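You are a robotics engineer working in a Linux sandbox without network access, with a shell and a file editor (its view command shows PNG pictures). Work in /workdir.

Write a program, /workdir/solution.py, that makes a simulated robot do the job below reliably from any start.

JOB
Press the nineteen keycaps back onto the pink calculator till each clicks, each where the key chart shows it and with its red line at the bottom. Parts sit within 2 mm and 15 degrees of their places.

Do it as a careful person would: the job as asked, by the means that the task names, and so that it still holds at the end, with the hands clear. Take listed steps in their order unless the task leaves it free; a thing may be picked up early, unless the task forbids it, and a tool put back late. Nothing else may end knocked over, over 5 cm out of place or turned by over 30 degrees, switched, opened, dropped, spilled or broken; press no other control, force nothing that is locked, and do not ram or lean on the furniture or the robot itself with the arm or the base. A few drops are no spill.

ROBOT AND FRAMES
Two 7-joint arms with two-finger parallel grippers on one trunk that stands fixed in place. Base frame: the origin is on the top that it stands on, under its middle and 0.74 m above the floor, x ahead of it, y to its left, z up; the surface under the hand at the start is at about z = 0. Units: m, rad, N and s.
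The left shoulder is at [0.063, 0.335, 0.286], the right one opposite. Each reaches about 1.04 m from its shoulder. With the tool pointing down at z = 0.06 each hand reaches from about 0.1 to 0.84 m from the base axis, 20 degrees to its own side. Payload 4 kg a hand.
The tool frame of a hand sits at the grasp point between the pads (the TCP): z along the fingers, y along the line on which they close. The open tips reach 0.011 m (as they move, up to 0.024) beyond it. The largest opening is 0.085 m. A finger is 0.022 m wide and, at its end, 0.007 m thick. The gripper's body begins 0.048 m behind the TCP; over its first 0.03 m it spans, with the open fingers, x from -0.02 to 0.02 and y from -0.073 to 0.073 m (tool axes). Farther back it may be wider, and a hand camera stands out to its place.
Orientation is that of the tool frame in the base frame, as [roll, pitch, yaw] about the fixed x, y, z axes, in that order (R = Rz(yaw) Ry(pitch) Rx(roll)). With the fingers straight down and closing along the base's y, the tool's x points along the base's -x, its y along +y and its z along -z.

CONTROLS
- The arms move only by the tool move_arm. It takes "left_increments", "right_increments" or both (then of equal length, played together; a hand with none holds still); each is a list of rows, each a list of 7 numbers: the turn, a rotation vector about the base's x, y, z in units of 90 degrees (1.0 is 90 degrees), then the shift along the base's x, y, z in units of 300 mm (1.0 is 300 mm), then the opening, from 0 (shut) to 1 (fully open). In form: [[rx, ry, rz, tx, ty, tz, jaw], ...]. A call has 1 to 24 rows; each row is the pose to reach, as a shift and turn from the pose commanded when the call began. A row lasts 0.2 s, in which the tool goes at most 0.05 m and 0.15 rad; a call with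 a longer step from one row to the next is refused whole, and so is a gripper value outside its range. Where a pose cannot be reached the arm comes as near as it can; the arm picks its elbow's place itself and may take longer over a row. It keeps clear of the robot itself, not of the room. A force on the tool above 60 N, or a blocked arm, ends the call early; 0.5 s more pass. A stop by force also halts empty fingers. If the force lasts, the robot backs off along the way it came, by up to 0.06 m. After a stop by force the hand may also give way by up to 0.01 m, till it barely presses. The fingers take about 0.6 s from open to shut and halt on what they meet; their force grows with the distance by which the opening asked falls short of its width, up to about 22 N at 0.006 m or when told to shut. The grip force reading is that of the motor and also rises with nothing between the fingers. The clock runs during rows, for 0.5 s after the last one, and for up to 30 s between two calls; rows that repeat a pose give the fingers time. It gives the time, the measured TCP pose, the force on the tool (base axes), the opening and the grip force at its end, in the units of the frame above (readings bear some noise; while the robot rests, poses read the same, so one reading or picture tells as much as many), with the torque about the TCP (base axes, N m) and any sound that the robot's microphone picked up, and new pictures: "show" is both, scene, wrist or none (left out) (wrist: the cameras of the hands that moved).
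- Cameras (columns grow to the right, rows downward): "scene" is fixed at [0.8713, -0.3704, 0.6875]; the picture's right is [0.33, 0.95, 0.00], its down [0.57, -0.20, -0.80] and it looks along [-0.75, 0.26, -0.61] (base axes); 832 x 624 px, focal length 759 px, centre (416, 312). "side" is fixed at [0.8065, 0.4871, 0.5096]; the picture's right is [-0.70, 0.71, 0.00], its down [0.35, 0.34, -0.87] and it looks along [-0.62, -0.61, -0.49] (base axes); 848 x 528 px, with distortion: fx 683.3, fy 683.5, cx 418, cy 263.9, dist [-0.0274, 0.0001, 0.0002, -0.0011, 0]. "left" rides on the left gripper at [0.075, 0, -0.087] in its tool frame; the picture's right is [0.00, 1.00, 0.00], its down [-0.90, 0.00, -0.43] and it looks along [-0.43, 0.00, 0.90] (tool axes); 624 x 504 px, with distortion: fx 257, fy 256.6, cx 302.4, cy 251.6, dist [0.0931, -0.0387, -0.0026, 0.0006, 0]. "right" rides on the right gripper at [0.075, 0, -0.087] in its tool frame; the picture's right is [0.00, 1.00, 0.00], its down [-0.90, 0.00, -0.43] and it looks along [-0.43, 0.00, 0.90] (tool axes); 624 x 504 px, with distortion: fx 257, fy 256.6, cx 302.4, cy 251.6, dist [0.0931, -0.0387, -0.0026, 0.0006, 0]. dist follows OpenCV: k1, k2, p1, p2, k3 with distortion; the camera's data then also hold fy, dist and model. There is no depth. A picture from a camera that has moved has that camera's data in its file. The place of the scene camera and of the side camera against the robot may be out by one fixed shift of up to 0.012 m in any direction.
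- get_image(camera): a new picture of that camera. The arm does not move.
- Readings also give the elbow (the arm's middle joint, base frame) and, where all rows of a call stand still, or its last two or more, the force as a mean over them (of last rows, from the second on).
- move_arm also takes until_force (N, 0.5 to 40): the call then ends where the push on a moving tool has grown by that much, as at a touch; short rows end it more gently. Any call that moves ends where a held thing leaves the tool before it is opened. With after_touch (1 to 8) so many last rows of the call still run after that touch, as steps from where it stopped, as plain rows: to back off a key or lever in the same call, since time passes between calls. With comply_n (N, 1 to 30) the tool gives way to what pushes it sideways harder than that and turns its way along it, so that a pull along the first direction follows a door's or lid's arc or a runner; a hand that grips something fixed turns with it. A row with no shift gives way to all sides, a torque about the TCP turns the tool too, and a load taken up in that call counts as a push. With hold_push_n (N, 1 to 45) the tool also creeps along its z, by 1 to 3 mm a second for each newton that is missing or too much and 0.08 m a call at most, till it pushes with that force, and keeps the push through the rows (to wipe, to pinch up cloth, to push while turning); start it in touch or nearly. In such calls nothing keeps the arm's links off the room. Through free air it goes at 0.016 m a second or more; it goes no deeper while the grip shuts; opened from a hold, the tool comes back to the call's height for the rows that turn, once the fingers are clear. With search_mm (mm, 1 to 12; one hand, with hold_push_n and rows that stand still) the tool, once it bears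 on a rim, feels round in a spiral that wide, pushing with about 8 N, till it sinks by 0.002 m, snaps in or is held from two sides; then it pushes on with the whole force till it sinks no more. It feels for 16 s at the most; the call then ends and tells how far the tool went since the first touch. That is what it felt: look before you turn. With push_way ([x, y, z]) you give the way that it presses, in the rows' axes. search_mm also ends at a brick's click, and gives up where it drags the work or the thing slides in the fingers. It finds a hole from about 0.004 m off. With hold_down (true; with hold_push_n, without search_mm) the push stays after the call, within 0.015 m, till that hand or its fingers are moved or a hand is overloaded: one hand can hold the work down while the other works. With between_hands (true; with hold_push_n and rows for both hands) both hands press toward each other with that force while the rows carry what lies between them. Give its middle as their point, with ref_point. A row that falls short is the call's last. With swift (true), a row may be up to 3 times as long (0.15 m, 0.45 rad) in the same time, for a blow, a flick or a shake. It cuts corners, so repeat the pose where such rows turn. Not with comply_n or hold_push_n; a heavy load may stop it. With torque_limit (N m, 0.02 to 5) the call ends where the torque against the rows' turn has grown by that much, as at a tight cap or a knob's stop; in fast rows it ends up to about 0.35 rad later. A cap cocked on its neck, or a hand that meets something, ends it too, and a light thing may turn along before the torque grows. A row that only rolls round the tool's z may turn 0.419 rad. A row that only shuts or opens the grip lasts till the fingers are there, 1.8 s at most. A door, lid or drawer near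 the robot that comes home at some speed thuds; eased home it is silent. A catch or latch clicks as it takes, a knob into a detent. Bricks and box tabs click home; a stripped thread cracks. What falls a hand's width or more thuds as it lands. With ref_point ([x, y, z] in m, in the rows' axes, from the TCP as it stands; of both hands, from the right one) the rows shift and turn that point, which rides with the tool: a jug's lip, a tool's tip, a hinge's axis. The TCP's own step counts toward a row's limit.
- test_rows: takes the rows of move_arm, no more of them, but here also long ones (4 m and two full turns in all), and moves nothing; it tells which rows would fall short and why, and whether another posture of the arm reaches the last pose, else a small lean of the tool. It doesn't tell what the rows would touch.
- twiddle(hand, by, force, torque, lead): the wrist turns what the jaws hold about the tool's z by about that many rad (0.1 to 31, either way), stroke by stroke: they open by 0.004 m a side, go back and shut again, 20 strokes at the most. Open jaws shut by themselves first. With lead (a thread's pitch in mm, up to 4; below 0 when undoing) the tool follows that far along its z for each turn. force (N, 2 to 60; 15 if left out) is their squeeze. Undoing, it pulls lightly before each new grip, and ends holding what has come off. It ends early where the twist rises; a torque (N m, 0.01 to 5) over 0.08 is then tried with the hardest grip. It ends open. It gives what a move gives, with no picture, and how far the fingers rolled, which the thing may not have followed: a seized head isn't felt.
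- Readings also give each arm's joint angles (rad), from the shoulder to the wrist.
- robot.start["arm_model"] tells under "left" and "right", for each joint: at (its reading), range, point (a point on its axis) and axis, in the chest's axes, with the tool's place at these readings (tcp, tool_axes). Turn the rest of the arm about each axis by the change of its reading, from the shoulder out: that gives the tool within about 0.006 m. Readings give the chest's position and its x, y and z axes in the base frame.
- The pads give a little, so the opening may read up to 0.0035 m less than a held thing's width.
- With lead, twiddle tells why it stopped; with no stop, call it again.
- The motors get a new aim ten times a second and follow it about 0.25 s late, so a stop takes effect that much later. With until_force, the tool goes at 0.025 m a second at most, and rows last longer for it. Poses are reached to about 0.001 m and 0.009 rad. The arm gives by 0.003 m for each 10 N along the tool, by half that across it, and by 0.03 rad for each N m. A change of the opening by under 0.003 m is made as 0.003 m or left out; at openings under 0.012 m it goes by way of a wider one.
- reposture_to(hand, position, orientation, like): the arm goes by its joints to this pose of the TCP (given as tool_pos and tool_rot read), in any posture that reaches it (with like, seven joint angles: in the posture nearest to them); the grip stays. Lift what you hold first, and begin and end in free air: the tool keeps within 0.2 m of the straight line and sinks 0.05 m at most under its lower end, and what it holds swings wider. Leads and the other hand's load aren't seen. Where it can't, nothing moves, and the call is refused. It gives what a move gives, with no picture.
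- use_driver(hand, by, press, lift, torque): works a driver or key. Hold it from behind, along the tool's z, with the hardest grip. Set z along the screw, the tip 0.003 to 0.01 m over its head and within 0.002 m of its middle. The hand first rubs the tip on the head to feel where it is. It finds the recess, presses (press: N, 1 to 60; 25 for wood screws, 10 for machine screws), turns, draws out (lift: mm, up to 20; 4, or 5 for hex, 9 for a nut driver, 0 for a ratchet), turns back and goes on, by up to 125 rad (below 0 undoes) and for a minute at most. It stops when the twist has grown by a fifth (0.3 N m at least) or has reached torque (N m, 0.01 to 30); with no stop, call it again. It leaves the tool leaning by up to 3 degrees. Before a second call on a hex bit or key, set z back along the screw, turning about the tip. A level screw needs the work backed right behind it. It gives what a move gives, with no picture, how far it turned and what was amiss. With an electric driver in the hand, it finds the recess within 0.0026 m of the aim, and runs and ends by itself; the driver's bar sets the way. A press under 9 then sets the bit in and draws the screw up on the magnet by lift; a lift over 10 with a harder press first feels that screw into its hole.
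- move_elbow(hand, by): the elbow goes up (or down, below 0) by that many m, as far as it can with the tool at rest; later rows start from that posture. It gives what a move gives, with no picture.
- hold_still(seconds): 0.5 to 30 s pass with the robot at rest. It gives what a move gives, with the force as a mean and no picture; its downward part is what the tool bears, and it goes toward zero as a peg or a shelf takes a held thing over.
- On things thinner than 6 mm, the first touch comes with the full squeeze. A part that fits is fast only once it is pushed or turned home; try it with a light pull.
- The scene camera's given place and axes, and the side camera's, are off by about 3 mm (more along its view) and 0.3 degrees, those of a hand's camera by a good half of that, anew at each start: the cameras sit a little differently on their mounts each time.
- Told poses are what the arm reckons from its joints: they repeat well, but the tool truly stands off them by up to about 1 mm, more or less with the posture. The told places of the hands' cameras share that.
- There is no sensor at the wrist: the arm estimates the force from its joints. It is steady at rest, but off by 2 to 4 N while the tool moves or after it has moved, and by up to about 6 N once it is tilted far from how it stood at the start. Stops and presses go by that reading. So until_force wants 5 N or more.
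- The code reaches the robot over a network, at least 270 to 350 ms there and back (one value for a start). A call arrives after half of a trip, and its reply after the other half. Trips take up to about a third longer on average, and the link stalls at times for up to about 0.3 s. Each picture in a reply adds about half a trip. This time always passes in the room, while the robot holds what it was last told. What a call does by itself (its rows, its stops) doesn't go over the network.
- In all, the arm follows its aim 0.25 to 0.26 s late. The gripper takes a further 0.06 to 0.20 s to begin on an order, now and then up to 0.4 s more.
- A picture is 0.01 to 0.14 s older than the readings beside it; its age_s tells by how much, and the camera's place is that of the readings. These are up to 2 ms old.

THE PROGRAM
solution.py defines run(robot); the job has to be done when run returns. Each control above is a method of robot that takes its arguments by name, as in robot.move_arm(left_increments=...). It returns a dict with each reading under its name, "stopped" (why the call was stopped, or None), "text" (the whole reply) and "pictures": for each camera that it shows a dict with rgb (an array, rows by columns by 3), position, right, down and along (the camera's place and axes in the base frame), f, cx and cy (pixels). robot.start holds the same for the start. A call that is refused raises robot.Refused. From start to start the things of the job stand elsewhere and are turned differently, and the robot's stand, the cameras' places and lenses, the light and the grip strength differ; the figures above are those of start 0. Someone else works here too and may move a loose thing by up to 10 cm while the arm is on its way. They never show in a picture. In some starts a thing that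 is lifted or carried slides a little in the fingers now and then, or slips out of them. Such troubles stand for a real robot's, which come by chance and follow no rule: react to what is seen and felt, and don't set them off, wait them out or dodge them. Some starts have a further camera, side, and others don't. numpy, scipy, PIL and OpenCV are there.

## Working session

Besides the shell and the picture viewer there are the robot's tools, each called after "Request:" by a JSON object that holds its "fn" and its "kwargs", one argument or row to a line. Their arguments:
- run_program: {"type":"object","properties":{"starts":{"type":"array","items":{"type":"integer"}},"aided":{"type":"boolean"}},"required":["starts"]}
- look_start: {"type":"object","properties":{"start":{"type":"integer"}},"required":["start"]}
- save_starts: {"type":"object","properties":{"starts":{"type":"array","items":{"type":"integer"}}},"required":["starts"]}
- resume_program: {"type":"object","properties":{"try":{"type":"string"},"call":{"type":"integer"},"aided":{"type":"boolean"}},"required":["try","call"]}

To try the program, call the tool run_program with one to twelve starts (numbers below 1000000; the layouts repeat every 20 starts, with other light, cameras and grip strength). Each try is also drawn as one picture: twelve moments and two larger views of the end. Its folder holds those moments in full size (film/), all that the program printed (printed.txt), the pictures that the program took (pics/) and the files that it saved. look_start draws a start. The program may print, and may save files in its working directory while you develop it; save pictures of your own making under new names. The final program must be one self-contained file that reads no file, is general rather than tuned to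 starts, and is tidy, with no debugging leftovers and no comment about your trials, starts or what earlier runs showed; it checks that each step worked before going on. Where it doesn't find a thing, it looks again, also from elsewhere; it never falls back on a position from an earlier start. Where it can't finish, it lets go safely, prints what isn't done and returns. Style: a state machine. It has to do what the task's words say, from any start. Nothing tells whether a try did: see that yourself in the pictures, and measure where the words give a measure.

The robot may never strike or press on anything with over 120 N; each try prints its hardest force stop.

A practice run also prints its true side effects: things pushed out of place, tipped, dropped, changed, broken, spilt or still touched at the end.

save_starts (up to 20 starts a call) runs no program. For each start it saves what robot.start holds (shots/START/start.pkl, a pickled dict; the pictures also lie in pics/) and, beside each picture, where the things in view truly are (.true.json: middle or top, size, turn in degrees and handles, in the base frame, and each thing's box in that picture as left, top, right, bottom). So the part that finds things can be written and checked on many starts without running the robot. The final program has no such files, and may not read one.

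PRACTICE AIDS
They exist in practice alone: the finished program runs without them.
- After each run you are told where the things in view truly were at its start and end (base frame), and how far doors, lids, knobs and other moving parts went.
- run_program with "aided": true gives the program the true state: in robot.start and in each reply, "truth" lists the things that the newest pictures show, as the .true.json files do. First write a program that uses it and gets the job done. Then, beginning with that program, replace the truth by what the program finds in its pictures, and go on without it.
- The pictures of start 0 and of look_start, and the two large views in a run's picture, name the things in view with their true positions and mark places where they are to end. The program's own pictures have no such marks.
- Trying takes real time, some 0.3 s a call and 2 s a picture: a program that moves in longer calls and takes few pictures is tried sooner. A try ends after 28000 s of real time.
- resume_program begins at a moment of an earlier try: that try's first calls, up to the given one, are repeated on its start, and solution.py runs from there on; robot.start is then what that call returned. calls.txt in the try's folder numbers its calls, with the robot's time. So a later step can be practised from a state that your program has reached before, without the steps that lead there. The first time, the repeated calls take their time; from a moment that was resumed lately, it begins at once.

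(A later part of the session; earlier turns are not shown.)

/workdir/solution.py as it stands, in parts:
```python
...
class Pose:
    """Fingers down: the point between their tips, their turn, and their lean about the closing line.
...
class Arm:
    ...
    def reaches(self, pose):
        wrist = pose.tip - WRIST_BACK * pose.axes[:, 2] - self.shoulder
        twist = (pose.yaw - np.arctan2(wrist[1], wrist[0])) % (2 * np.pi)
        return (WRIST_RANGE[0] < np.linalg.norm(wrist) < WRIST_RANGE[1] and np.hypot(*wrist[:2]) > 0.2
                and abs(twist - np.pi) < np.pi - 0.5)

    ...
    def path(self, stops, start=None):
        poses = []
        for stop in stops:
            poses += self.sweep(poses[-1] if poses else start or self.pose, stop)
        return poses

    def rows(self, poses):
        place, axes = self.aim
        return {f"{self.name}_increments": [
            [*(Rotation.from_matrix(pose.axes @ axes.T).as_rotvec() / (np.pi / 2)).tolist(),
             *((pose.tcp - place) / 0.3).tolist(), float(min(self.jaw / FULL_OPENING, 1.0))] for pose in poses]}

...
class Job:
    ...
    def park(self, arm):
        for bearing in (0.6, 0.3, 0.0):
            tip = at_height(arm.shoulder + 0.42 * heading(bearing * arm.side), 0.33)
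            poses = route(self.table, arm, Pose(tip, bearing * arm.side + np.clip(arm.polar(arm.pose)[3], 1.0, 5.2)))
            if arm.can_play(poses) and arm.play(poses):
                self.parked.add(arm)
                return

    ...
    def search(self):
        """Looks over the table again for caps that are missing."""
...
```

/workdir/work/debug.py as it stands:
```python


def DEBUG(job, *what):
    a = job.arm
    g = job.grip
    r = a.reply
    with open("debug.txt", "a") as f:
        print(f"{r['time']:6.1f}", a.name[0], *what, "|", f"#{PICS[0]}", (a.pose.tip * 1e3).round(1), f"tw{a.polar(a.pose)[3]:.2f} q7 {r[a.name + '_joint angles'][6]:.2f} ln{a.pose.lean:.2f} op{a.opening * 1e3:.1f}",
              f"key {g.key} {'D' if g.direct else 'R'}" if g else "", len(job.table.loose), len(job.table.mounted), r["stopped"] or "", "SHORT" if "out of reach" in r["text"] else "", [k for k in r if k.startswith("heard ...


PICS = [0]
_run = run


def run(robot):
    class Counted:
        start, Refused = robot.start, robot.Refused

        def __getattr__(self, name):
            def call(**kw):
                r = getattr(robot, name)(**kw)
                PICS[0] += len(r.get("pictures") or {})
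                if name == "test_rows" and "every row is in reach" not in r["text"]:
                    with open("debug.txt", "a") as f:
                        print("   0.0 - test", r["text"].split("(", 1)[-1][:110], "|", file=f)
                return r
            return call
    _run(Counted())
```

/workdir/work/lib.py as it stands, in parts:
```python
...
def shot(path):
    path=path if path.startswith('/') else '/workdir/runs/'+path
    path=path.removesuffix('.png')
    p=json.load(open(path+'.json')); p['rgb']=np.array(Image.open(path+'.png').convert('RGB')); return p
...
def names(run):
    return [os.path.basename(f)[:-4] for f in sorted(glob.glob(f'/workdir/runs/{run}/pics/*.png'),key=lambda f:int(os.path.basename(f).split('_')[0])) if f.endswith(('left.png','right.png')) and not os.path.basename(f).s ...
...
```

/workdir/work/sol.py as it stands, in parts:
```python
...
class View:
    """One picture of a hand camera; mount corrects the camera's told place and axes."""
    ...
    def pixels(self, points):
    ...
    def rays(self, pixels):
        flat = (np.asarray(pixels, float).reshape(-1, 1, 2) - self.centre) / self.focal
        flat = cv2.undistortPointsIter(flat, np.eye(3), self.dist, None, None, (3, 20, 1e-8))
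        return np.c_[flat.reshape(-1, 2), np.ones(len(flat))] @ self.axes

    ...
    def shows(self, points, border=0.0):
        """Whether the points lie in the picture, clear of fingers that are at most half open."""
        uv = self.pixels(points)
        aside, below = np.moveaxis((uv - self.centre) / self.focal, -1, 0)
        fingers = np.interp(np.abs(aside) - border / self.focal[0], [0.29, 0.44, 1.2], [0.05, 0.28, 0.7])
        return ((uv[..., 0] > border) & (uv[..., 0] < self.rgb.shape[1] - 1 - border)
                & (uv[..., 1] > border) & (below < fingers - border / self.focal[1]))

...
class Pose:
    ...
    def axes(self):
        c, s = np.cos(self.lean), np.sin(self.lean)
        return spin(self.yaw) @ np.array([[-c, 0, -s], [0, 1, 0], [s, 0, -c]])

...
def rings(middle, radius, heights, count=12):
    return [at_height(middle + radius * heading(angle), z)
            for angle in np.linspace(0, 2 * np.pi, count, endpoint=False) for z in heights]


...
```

View /workdir/start0/pics/000_scene.png

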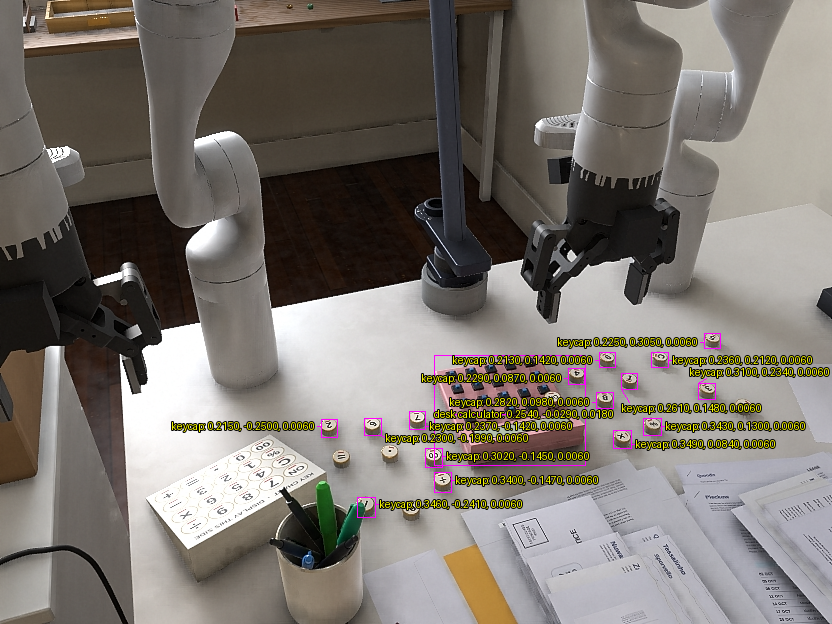

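```bash
cd /workdir && ls runs runs/010_start3 runs/010_start3/film && python3 work/odd.py 010 30; cat shots/3/*.true.json | head -c 1500; nproc; free -g
```

```text
runs:
002_start0
003_start0
004_start2
005_start0
006_start11
006_start15
006_start5
007_start0
008_start0
009_start0
010_start1
010_start2
010_start3
010_start4
011_start0
011_start2

runs/010_start3:
calls.txt
debug.txt
film
film.png
pics
printed.txt
solution.py

runs/010_start3/film:
00_0s.png
01_25s.png
02_44s.png
03_71s.png
04_90s.png
05_117s.png
06_137s.png
07_169s.png
08_199s.png
09_250s.png
10_296s.png
11_353s.png
== 010_start1 18
 98.3 l pick>approach | [160. -97.9 48.6] tw5.54 op30.0 key 1 D 18 2
 100.0 l approach>choose | [161.2 -98.5 48.1] tw5.53 op30.0 18 2
 228.9 l held 9 0.99 [1. 0.4] 0.1 | [220.6 -25.2 48. ] tw1.45 op19.9 key 9 D 12 7
 258.6 l held 14 0.94 [-1. -0.2] 0.2 | [194. -26.7 47.8] tw5.54 op19.9 key 14 D 11 8
 410.2 r held 3 0.98 [1. 0.3] -0.3 | [249.2 2.2 48.2] tw5.75 op19.6 key 3 D 5 14
 489.7 r barred right [0.198 0.345 0.048] 1.24 0.0 | [221.9 83.5 47.9] tw0.94 op0.0 key 7 D 2 18
 489.7 r approach>choose | [221.9 83.5 47.9] tw0.94 op0.0 key 7 D 2 18
 489.7 r barred right [0.198 0.345 0.048] 1.77 0.0 | [221.9 83.5 47.9] tw0.94 op0.0 key 7 D 2 18
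 489.7 r approach>choose | [221.9 83.5 47.9] tw0.94 op0.0 key 7 D 2 18
 489.7 r barred right [0.198 0.345 0.048] 3.34 0.0 | [221.9 83.5 47.9] tw0.94 op0.0 key 7 D 2 18
 489.7 r approach>choose | [221.9 83.5 47.9] tw0.94 op0.0 key 7 D 2 18
 489.7 r barred right [0.198 0.345 0.048] 3.86 0.0 | [221.9 83.5 47.9] tw0.94 op0.0 key 7 D 2 18
 489.7 r approach>choose | [221.9 83.5 47.9] tw0.94 op0.0 key 7 D 2 18
 489.7 r barred right [0.198 0.345 0.048] 2.29 0.0 | [221.9 83.5 47.9] tw0.94 op0.0 key 7 R 2 18
 489.7 r approach>choose | [221.9 83.5 47.9] tw0.94 op0.0 key 7 R 2 18
 501.5 r pick>set_down | [107.5 -67.1 48.3] tw1.48 ln-0.25 op19.6 key 1 R 1 18
 543.9 r pick>set_down | [203.3 335.7 48.1] tw3.87 ln0.25 op19.6 key 7 R 0 19
575.3 final n=20 wrong=[] maxoff=0.2 maxturn=6
== 010_start2 61
 49.9 l mount 2 [-0.9 0.5 0.5 3.2 0.9 0.3] | [167.7 72.7 80. ] tw2.85 op30.4 key 15 D 19 1
 121.7 l carry>set_down | [177.1 -86. 47.9] tw4.03 op0.0 key 8 D 15 4 stopped in row 11 (left hand): the held thing left the tool; the commanded pose is now the measured 
 121.7 l set_down>dropped | [177.1 -86. 47.9] tw4.03 op0.0 key 8 D 15 4 stopped in row 11 (left hand): the held thing left the tool; the commanded pose is now the measure
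 124.8 l dropped>choose | [129.7 -58.8 90.4] tw4.02 op30.0 key 8 D 16 4
 270.9 l lower>carry | [131.6 -29.5 48.9] tw4.30 op19.8 key 19 D 9 10
 288.2 l barred right [ 0.215 -0.006 0.08 ] 4.53 0.0 | [409.7 570.9 330.8] tw4.31 op0.0 key 6 D 9 11
 288.2 l mount 0 None | [409.7 570.9 330.8] tw4.31 op0.0 key 6 D 9 11
 288.2 l calibrate>find_keyboard | [409.7 570.9 330.8] tw4.31 op0.0 key 6 D 9 11
 301.4 l barred right [ 0.215 -0.006 0.08 ] 4.53 0.0 | [410.2 570.7 330.5] tw3.30 op30.0 key 6 D 9 11
 301.4 l mount 0 None | [410.2 570.7 330.5] tw3.30 op30.0 key 6 D 9 11
 301.4 l calibrate>find_keyboard | [410.2 570.7 330.5] tw3.30 op30.0 key 6 D 9 11
 329.8 r held 6 0.98 [-0.9 -1. ] -0.2 | [190.1 47.6 48.1] tw0.80 op19.8 key 6 D 8 11
 369.7 r held 5 0.97 [-0.3 -1. ] 0.4 | [187.1 76.5 47.5] tw1.76 op20.1 key 5 D 6 13
 372.6 r miss [1.3 0.4] | [191.9 75.3 31.9] tw1.76 op20.1 key 5 D 6 13
 390.1 r held 3 0.97 [-0.3 -1.7] 1.5 | [215.4 -5.8 47.8] tw2.90 op19.8 key 3 D 5 14
 390.1 r line_up>set_down | [215.4 -5.8 47.8] tw2.90 op19.8 key 3 D 5 14
 407.7 r held 6 0.64 [ 0.3 -0.3] 1.3 | [212.4 -3.8 48.3] tw2.90 op19.8 key 3 D 5 14
 407.7 r line_up>set_down | [212.4 -3.8 48.3] tw2.90 op19.8 key 3 D 5 14
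 425.1 r held 6 0.64 [ 0.7 -0.2] -2.2 | [212.5 -3.6 48.1] tw2.91 op19.8 key 3 D 5 14
 425.1 r line_up>set_down | [212.5 -3.6 48.1] tw2.91 op19.8 key 3 D 5 14
 443.0 r held 3 0.97 [ 0.7 -1.5] 1.1 | [212.4 -2.6 47.8] tw2.91 op19.8 key 3 D 5 14
 443.0 r line_up>set_down | [212.4 -2.6 47.8] tw2.91 op19.8 key 3 D 5 14
 458.7 r carry>set_down | [226.4 -90.8 48.3] tw3.21 op19.8 key 3 D 5 14
 475.4 r held 6 0.65 [ 0.6 -0.1] -2.5 | [211.8 -2.5 47.6] tw2.92 op19.8 key 3 D 5 14
 475.4 r line_up>set_down | [211.8 -2.5 47.6] tw2.92 op19.8 key 3 D 5 14
 493.5 r held 6 0.66 [ 0.1 -0.2] 4.8 | [212.2 -3.8 48.2] tw2.94 op19.8 key 3 D 5 14
 493.5 r line_up>set_down | [212.2 -3.8 48.2] tw2.94 op19.8 key 3 D 5 14
 495.6 r set_down>dropped | [227.3 -93.1 48.1] tw3.22 op0.0 key 3 D 5 14 stopped in row 4 (right hand): the held thing left the tool; the commanded pose is now the measur
 498.9 r dropped>choose | [ 199.6 -141. 89.9] tw3.24 op30.0 key 3 D 5 14
 512.1 r held 10 0.96 [-1.3 -1.2] -0.0 | [161.9 79.2 48.1] tw1.45 op20.1 key 10 D 4 14
== 010_start3 8
 62.4 l mount 3 None | [158.5 22.4 80.2] tw4.54 op29.7 key 10 D 19 1
 71.3 l mount 2 [-0.4 0.6 0.1 5.4 2.9 1.1] | [193.3 18.4 80. ] tw1.25 op29.7 key 9 D 19 1
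 174.0 l held 10 0.93 [-1.1 -0.7] 0.2 | [127.6 69.4 48.3] tw4.68 op19.6 key 10 D 14 5
 228.1 l mount 0 None | [182.8 42.5 48.5] tw2.95 op0.0 key 6 D 12 8
 228.1 l calibrate>find_keyboard | [182.8 42.5 48.5] tw2.95 op0.0 key 6 D 12 8
 232.7 l mount 0 None | [157. 71.4 100. ] tw2.80 op29.9 key 6 D 12 8
 232.7 l calibrate>find_keyboard | [157. 71.4 100. ] tw2.80 op29.9 key 6 D 12 8
 347.5 r pick>set_down | [221.6 -98.7 48.6] tw3.74 op19.6 key 15 R 7 12
== 010_start4 7
 301.9 r held 9 0.99 [-1.1 0.1] 0.2 | [202.5 -25.8 47.8] tw2.58 op19.4 key 9 D 8 11
 417.0 r barred right [0.178 0.357 0.048] 2.0 0.0 | [204.9 82. 48.2] tw4.87 op0.0 key 7 D 3 17
 417.0 r approach>choose | [204.9 82. 48.2] tw4.87 op0.0 key 7 D 3 17
 427.2 r pick>set_down | [ 323.3 -181.5 48.4] tw4.71 ln-0.25 op19.4 key 14 R 2 17
 464.7 r pick>set_down | [ 234.9 -210.9 47.6] tw4.09 ln-0.25 op20.2 key 18 R 1 18
 504.3 r pick>set_down | [189.9 353.4 47.2] tw1.49 ln-0.25 op20.2 key 7 R 0 19
534.2 final n=20 wrong=[] maxoff=0.4 maxturn=7
2
               total        used        free      shared  buff/cache   available
Mem:               3           0           3           0           0           3
Swap:              0           0           0cat: 'shots/3/*.true.json': No such file or directory
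```

View /workdir/runs/010_start3/film.png

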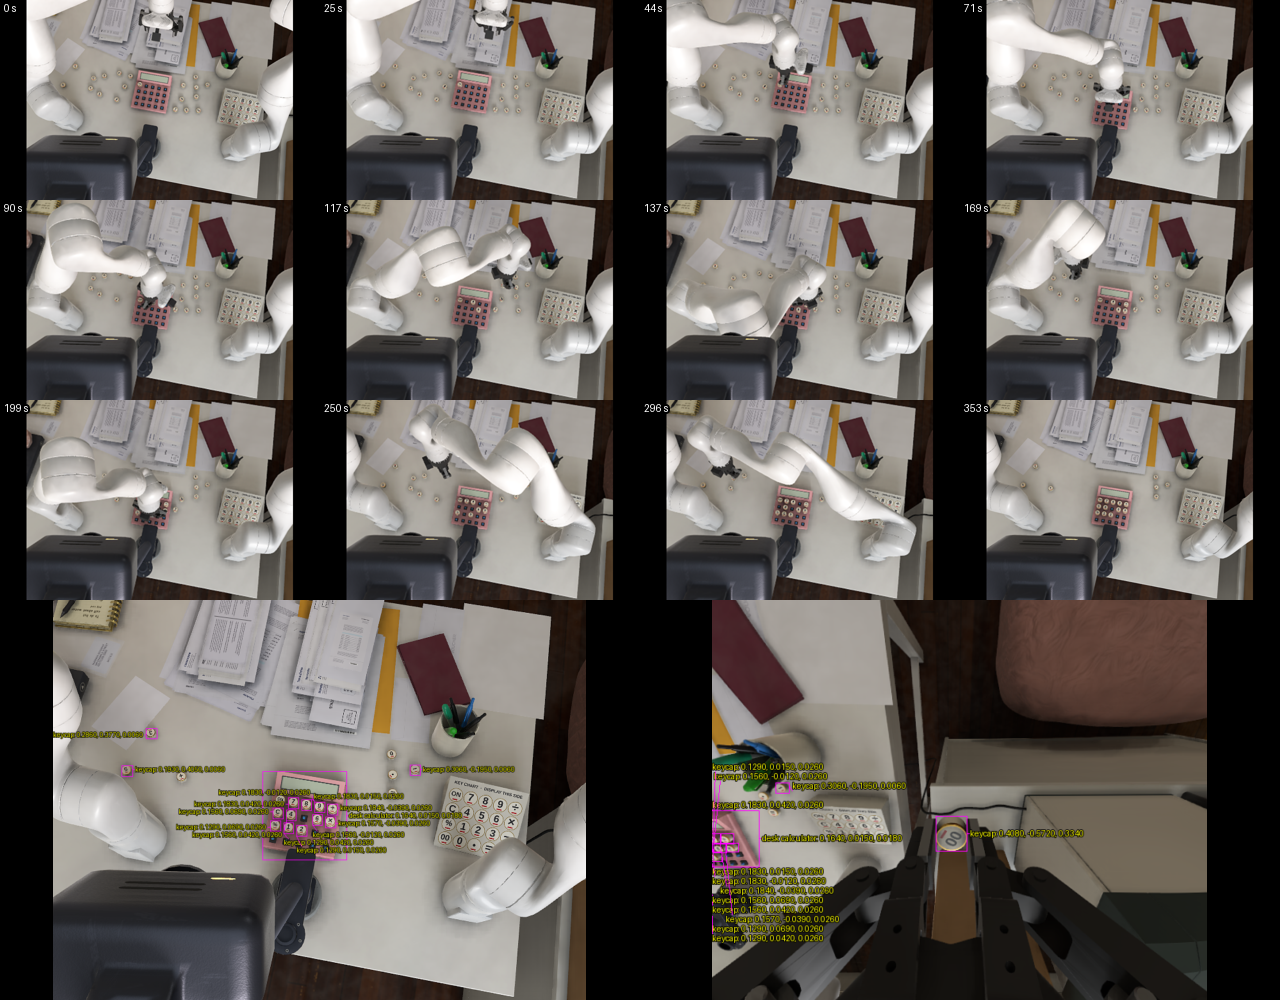

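```bash
cd /workdir && ls shots/3 shots/3/pics; python3 - <<'E'
import json,glob
for f in glob.glob('/workdir/shots/3/pics/*scene*.true.json'):
    d=json.load(open(f))
    print(type(d), json.dumps(d)[:900])
E
```

```text
shots/3:
pics
start.pkl

shots/3/pics:
000_left.json
000_left.png
000_left.true.json
000_right.json
000_right.png
000_right.true.json
000_scene.json
000_scene.png
000_scene.true.json
000_side.json
000_side.png
000_side.true.json
<class 'dict'> {"time_s": 0.0, "things": [{"name": "desk calculator", "centre": [0.23, 0.03, 0.018], "size": [0.148, 0.16, 0.036], "yaw": -90.0, "tilt": 0, "foot_top_z": [0.0, 0.036], "box": [325, 219, 455, 355]}, {"name": "keycap", "centre": [0.175, -0.079, 0.006], "size": [0.02, 0.02, 0.011], "yaw": -100.0, "tilt": 0, "foot_top_z": [0.0, 0.011], "box": [457, 334, 472, 350]}, {"name": "keycap", "centre": [0.234, 0.148, 0.006], "size": [0.02, 0.02, 0.011], "yaw": -113.0, "tilt": 0, "foot_top_z": [0.0, 0.011], "box": [299, 263, 315, 279]}, {"name": "keycap", "centre": [0.266, 0.244, 0.006], "size": [0.02, 0.02, 0.011], "yaw": -79.0, "tilt": 0, "foot_top_z": [0.0, 0.011], "box": [236, 230, 252, 246]}, {"name": "keycap", "centre": [0.286, -0.094, 0.006], "size": [0.02, 0.02, 0.011], "yaw": 175.0, "tilt": 0, "foot_top_z": [0.0, 0.011], "box": [481, 258, 497, 275]}, {"name": "keycap", "centre": [0.247, 0.28
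```

```bash
cd /workdir/work && cat > t20.py <<'E'
from lib import *
best=[]
for run in ['010_start3','010_start2','010_start1','010_start4']:
    for n in names(run):
        p=json.load(open(f'/workdir/runs/{run}/pics/{n}.json')); p['rgb']=np.zeros((504,624,3),'u1')
        v=View(p)
        pts=np.array([[0,0,0.0],[0,0,0.1]])
        if v.shows(pts,10).all() and (pts[0]-v.position)@v.axes[2]>0.02:
            best.append((run,n,v.position.round(3)))
for b in best: print(*b)
E
python3 t20.py | head -40
```

```text
010_start3 177_left [ 0.142 -0.004  0.312]
010_start3 182_left [ 0.142 -0.004  0.312]
010_start2 236_left [0.184 0.005 0.312]
010_start2 243_left [0.184 0.006 0.312]
```

```bash
cd /workdir/work && cat > t21.py <<'E'
from lib import *
ims=[]
for cam in ('scene','side'):
    p=shot(f'/workdir/shots/3/pics/000_{cam}.png'); v=View(p)
    im=cv2.cvtColor(p['rgb'],cv2.COLOR_RGB2BGR); im=(255*(im/255.)**0.6).astype('u1')
    S=3; c=v.pixels(np.array([0,0,0.12])).astype(int)
    x0,y0=max(c[0]-100,0),max(c[1]-150,0)
    im=cv2.resize(im[y0:y0+280,x0:x0+200],None,fx=S,fy=S,interpolation=cv2.INTER_CUBIC)
    for r,z,col in((0.046,0,(0,0,255)),(0.046,0.04,(0,255,0)),(0.03,0.12,(255,0,0)),(0.03,0.25,(255,0,0))):
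        pts=np.array(rings(np.zeros(3),r,[z],36))
        for u in v.pixels(pts): cv2.circle(im,tuple(((u-[x0,y0]+.5)*S).astype(int)),1,col,-1)
    for x in (0.05,0.1):
        u=v.pixels(np.array([x,0,0.0])); cv2.circle(im,tuple(((u-[x0,y0]+.5)*S).astype(int)),3,(0,255,255),-1)
    ims.append(im); print(cam,x0,y0)
h=max(i.shape[0] for i in ims)
cv2.imwrite('a.png',np.hstack([np.pad(i,((0,h-i.shape[0]),(0,0),(0,0))) for i in ims]))
E
python3 t21.py
```

```text
scene 280 298
side 418 98
```

View /workdir/work/a.png

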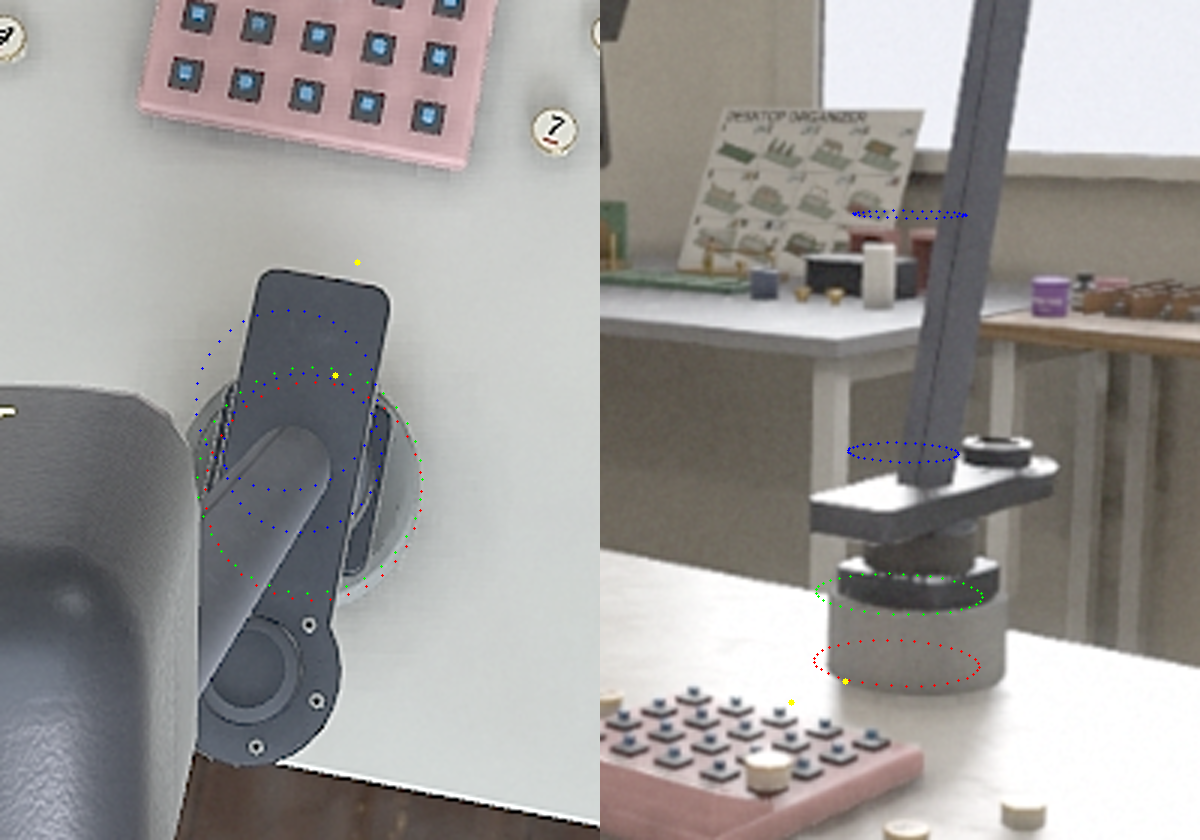

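```bash
cd /workdir/work && cat > t22.py <<'E'
from lib import *
a=View(shot('/workdir/shots/3/pics/000_scene.png')); b=View(shot('/workdir/shots/3/pics/000_side.png'))
print(a.position,b.position)
def tri(pa,pb):
    ra=a.rays(np.array(pa)/3+[280,298])[0]; rb=b.rays((np.array(pb)-[600,0])/3+[418,98])[0]
    t=np.linalg.lstsq(np.c_[ra,-rb],b.position-a.position,rcond=None)[0]
    return (a.position+t[0]*ra).round(3),(b.position+t[1]*rb).round(3)
print(tri((262,270),(880,513)), tri((388,290),(812,497)))
print(tri((293,463),(925,485)))
print(tri((250,668),(997,442)))
for px in ((968,200),(1000,5)):
    r=b.rays((np.array(px)-[600,0])/3+[418,98])[0]; print((b.position-r*b.position[1]/r[1]).round(3))
E
python3 t22.py; cat exp2.py; grep -h "test" /workdir/runs/011*/debug.txt | head -5
```

```text
[-0.1216 -0.064   1.101 ] [0.9361 0.6049 0.3211]
(array([0.07 , 0.03 , 0.101]), array([0.068, 0.032, 0.101])) (array([ 0.07 , -0.02 ,  0.103]), array([ 0.065, -0.013,  0.102]))
(array([-0.003,  0.003,  0.101]), array([-0.008,  0.011,  0.101]))
(array([-0.082,  0.003,  0.114]), array([-0.086,  0.01 ,  0.115]))
[-0.061  0.     0.254]
[-0.088  0.     0.361]

class Exp(Job):
    def setup(self):
        state=self.survey
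        while state.__name__!='choose': state=state()
        self.L=self.arms[1]; self.grip=Grip(self.L,None,0,None,True); self.calibrate()
    def take(self,depth,skip=()):
        for _ in range(6):
            g=self.cheapest((c,self.L,lifted(g.pose),g) for cap,key in self.table.wanted() if key not in skip for c,g in direct_grips(self.table,self.L,cap,key))
            if not self.travel(self.L,lifted(g.pose)): continue
            self.table.forget(g.cap); self.note(self.L.view)
            c=[c for c in self.table.loose if gap(c.place,g.cap.place)<0.014]
            if not c: continue
            self.grip=replace(g,cap=c[0],pose=Pose(c[0].place-depth*UP,g.pose.yaw))
            if self.pick().__name__=='carry': return
    def slips(self):
        L=self.L; done=[]
        for i in range(34):
            self.take(0.0085,done[-3:]); g=self.grip; done.append(g.key)
            a=lifted(g.pose)
            L.move(Pose(a.tip+[0.04,0.08*np.sign(a.tip[1]),0],a.yaw),Pose(a.tip+[0.08,0.0,0],a.yaw),a,look=True)
            DEBUG(self,'carried')
            if not self.cap_between_fingers(): self.dropped(); continue
            self.held_cap(L.view)
            L.move(g.pose.shifted(0.0003*UP),until_force=6); DEBUG(self,'down'); L.move(L.pose,jaw=PICK_JAW); self.holding=False; L.move(a)
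            self.table.loose.append(g.cap)
    def releases(self):
        L=self.L; T=self.table; keys=[12,4,15,19,2]; key=keys.pop(0); self.take(0.0035)
        for face,dx,dy in [(35,0,0),(35,.7,0),(35,0,.7),(35,1.2,0),(35,0,1.2),(35,.85,.85),(34,1.2,0),(34,0,1.2),(34,1.7,0),(34,0,1.7),(34,1.2,1.2),(36,0,0),(36,.7,0),(36,0,.7),(35,1.7,0),(35,0,1.7),(35,1.2,1.2),(36,1.2,0),(36,0,1.2),(35,2.2,0),(37,0,0),(37,.7,.0),(34,2.2,0),(37,0,1.2)]:
            true=self.grip.key
            goal=self.grip.carried_to(T.board.keys(face*1e-3)[key],T.board.yaw)
            self.travel(L,goal.at(CRUISE_Z)); cap,_=self.held_cap(L.view); T.note_board(L.view); self.grip=replace(self.grip,cap=cap,pose=L.pose)
            goal=self.grip.carried_to(T.board.keys(face*1e-3)[key]+spin(T.board.yaw)@[dx*1e-3,dy*1e-3,0],T.board.yaw)
            L.move(goal.shifted(0.007*UP)); L.move(goal,look=True); cap,_=self.held_cap(L.view); k=T.board.keys(0)[key]
            before=((cap.place-k)@spin(T.board.yaw)*1e3).round(1)
            L.move(goal,jaw=RELEASE_JAW); self.holding=False; L.move(goal.at(CRUISE_Z),look=True,jaw=RELEASE_JAW)
            T.note_board(L.view); k=T.board.keys(0.0321)[key]
            c=T.chart.read(L.view,k,T.board.yaw)
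            ok=c.fit>0.85 and gap(c.place,k)<0.0015
            DEBUG(self,'REL',face,dx,dy,'before',before,'after',((c.place-k)@spin(T.board.yaw)*1e3).round(1)[:2],round(c.fit,2),round(np.degrees(wrap(c.yaw-T.board.yaw))),ok)
            T.mounted={0}
            if ok:
                p=Pose(c.place-0.0035*UP,goal.yaw); L.move(p,p,jaw=PICK_JAW); L.move(p,jaw=0); self.grip=replace(self.grip,cap=c,pose=L.pose); self.holding=True; L.move(p.at(CRUISE_Z))
            elif keys: key=keys.pop(0); self.take(0.0035)
            else: break

def _run(robot):
    e=Exp(robot); e.setup()
    (e.releases if abs(robot.start['left_tool_pos'][1]+0.0136)<0.002 else e.slips)()
```

```bash
cd /workdir/work
cat > t23.py <<'E'
from lib import *
ims=[]
for s in range(20):
    p=shot(f'/workdir/shots/{s}/pics/000_scene.png'); v=View(p)
    im=cv2.cvtColor(p['rgb'],cv2.COLOR_RGB2BGR).copy()
    for u in v.pixels(np.array([[.07,.026,.1],[.07,-.026,.1],[-.061,0,.254],[.048,0,0]])): cv2.circle(im,tuple(u.astype(int)),5,(0,0,255),-1)
    im=cv2.resize(im,(320,240),interpolation=cv2.INTER_AREA); cv2.putText(im,str(s),(3,14),0,0.5,(0,0,255),1); ims.append(im)
cv2.imwrite('a.png',np.vstack([np.hstack(ims[i:i+5]) for i in range(0,20,5)]))
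E
python3 t23.py
cat > exp3.py <<'E'

def _run(robot):
    import re
    job=Job(robot)
    for arm in job.arms:
        other=[a for a in job.arms if a is not arm][0]
        job.park(other)
        for y in (0.0,0.05,-0.05):
            out=[]
            for yaw in np.arange(8)*np.pi/4:
                p=Pose(np.array([0.16,y,0.0255]),yaw)
                if not arm.reaches(p): out.append(' --'); continue
                way=arm.path([Pose(np.array([0.25,y,0.1]),yaw)]); way=way[::-(len(way)//6+1)][::-1]
                xs=np.arange(0.16,0.05,-0.008)
                t=robot.test_rows(**arm.rows(way+[Pose(np.array([x,y,0.0255]),yaw) for x in xs]))['text']
                m=re.search(r'[rR]ows? (\d+)',t)
                if 'every row' in t: out.append('all')
                else:
                    k=int(m.group(1))-1-len(way); out.append('%3d'%(xs[k]*1e3) if k>=0 else 'way')
                    if y==0 and yaw in (np.pi,np.pi/2): print(t[:260])
            print(arm.name,y,out)
        job.park(arm)
E
cd .. && cat src/*.py work/debug.py work/exp3.py > solution.py
```

```text
(no output)
```

View /workdir/work/a.png

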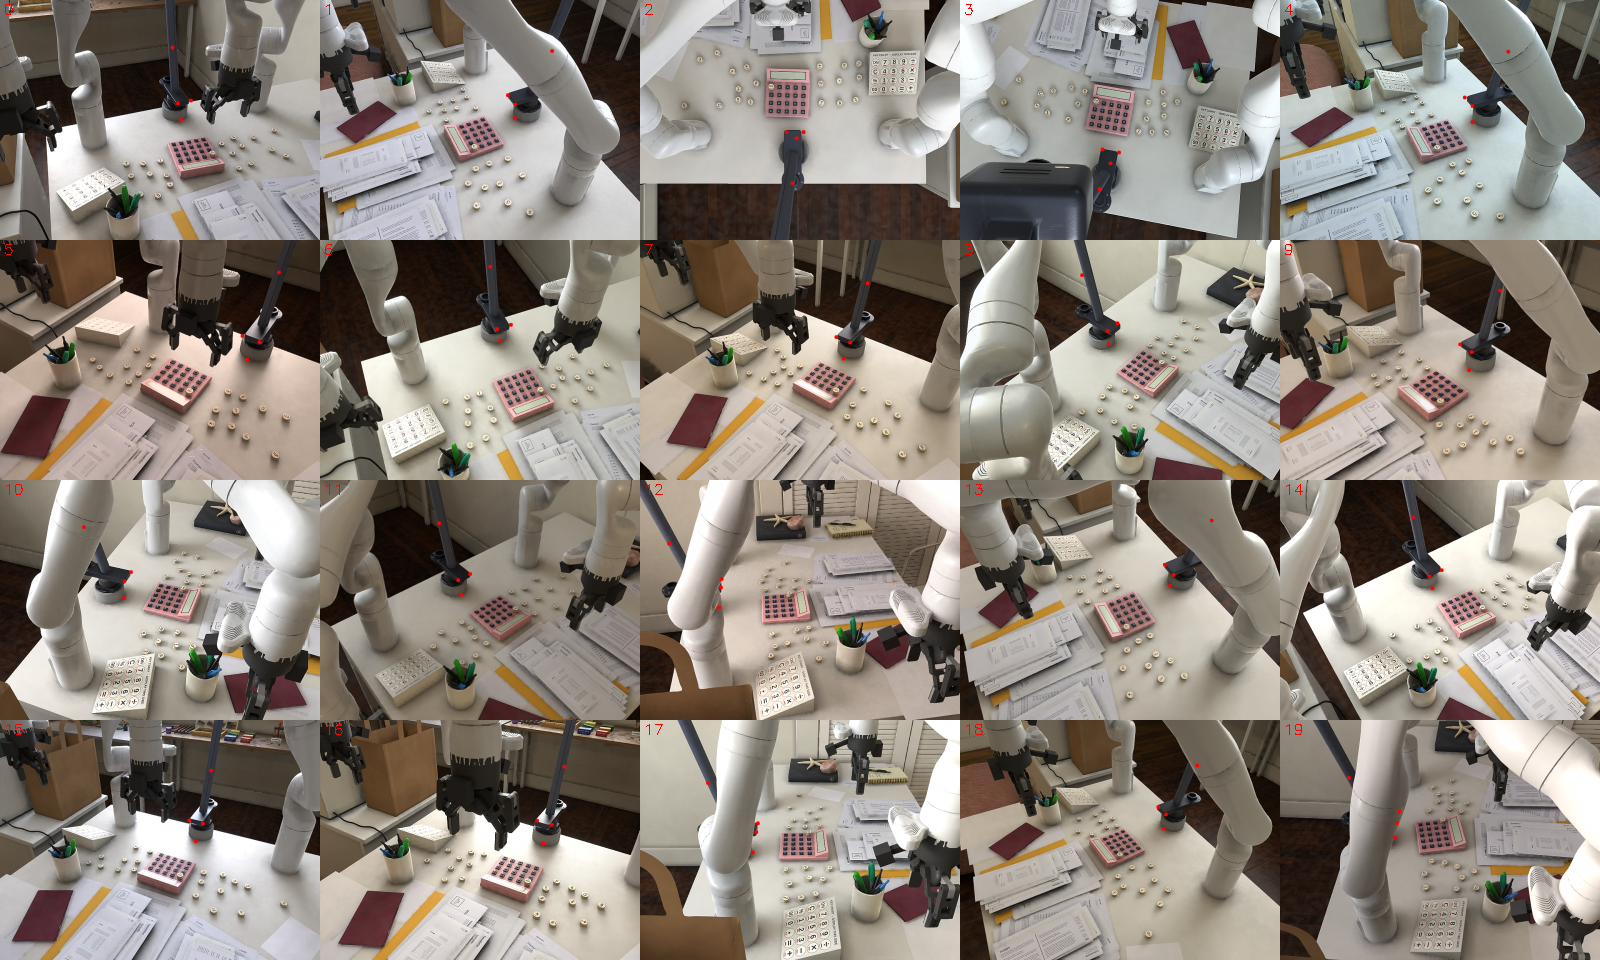

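Request:
{"fn": "run_program", "kwargs": {
  "starts": [3]
}}

```text
start 3: the program ran to its end; ended at 24 s after 47 calls; force stops 0; side effects: none; picture: runs/012_start3/film.png
truly, at the start (base frame, m): desk calculator middle [0.23, 0.03, 0.018], turned -90.0 degrees; keycap middle [0.175, -0.079, 0.006], turned -100.0 degrees; keycap middle [0.234, 0.148, 0.006], turned -113.0 degrees; keycap middle [0.266, 0.244, 0.006], turned -79.0 degrees; keycap middle [0.286, -0.094, 0.006], turned 175.0 degrees; keycap middle [0.247, 0.286, 0.006], turned -88.0 degrees; keycap middle [0.172, 0.169, 0.006], turned -116.0 degrees; keycap middle [0.193, 0.405, 0.006], turned -59.0 degrees; keycap middle [0.18, -0.125, 0.006], turned -69.0 degrees; keycap middle [0.285, 0.133, 0.006], turned -71.0 degrees; keycap middle [0.29, 0.184, 0.006], turned -12.0 degrees; keycap middle [0.182, 0.244, 0.006], turned -87.0 degrees; keycap middle [0.188, -0.174, 0.006], turned -20.0 degrees; keycap middle [0.286, 0.377, 0.006], turned 115.0 degrees; keycap middle [0.306, -0.195, 0.006], turned -63.0 degrees; keycap middle [0.223, -0.098, 0.006], turned -120.0 degrees
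truly, at the end (base frame, m): desk calculator middle [0.23, 0.03, 0.018], turned -90.0 degrees; keycap middle [0.175, -0.079, 0.006], turned -100.0 degrees; keycap middle [0.234, 0.148, 0.006], turned -113.0 degrees; keycap middle [0.266, 0.244, 0.006], turned -79.0 degrees; keycap middle [0.286, -0.094, 0.006], turned 175.0 degrees; keycap middle [0.247, 0.286, 0.006], turned -88.0 degrees; keycap middle [0.172, 0.169, 0.006], turned -116.0 degrees; keycap middle [0.193, 0.405, 0.006], turned -59.0 degrees; keycap middle [0.18, -0.125, 0.006], turned -69.0 degrees; keycap middle [0.285, 0.133, 0.006], turned -71.0 degrees; keycap middle [0.29, 0.184, 0.006], turned -12.0 degrees; keycap middle [0.182, 0.244, 0.006], turned -87.0 degrees; keycap middle [0.188, -0.174, 0.006], turned -20.0 degrees; keycap middle [0.286, 0.377, 0.006], turned 115.0 degrees; keycap middle [0.306, -0.195, 0.006], turned -63.0 degrees; keycap middle [0.223, -0.098, 0.006], turned -120.0 degrees
right hand would fall short: row 6, 7, 8, 9, 10, 11, 12, 13, 14, 15, 16, 17, 18, 19, 20 (row 6: joint 6, 7 at its end (1 is at the shoulder); short by 0.049 m and 2.81 rad; no clear posture reaches the last pose from here; it does with the tool turned by [-0.1
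right 0.0 ['way', ' --', ' --', ' 79', 'way', 'way', 'way', 'way']
right 0.05 ['way', 'way', ' --', ' 87', 'way', 'way', 'way', 'way']
right -0.05 ['way', ' --', ' --', 'all', 'way', 'way', 'way', 'way']
left hand would fall short: row 14, 15, 16, 17, 18, 19, 20 (row 14: the arm would meet the robot's body; short by 0.004 m and 0.0 rad; no clear posture reaches the last pose from here)
left hand would fall short: row 20 (row 20: the arm would meet the robot's body; short by 0.007 m and 0.0 rad; no clear posture reaches the last pose from here; it does with the tool turned by [-0.192, 0.192, 0.0] rad about the base axes)
left 0.0 [' 95', ' 79', '103', ' 79', ' 55', ' 79', ' --', ' 79']
left 0.05 [' 55', ' 71', ' 79', ' 87', ' 55', 'all', ' --', ' --']
left -0.05 [' 55', ' 87', ' 79', 'all', ' 55', ' 87', ' --', ' 71']
```

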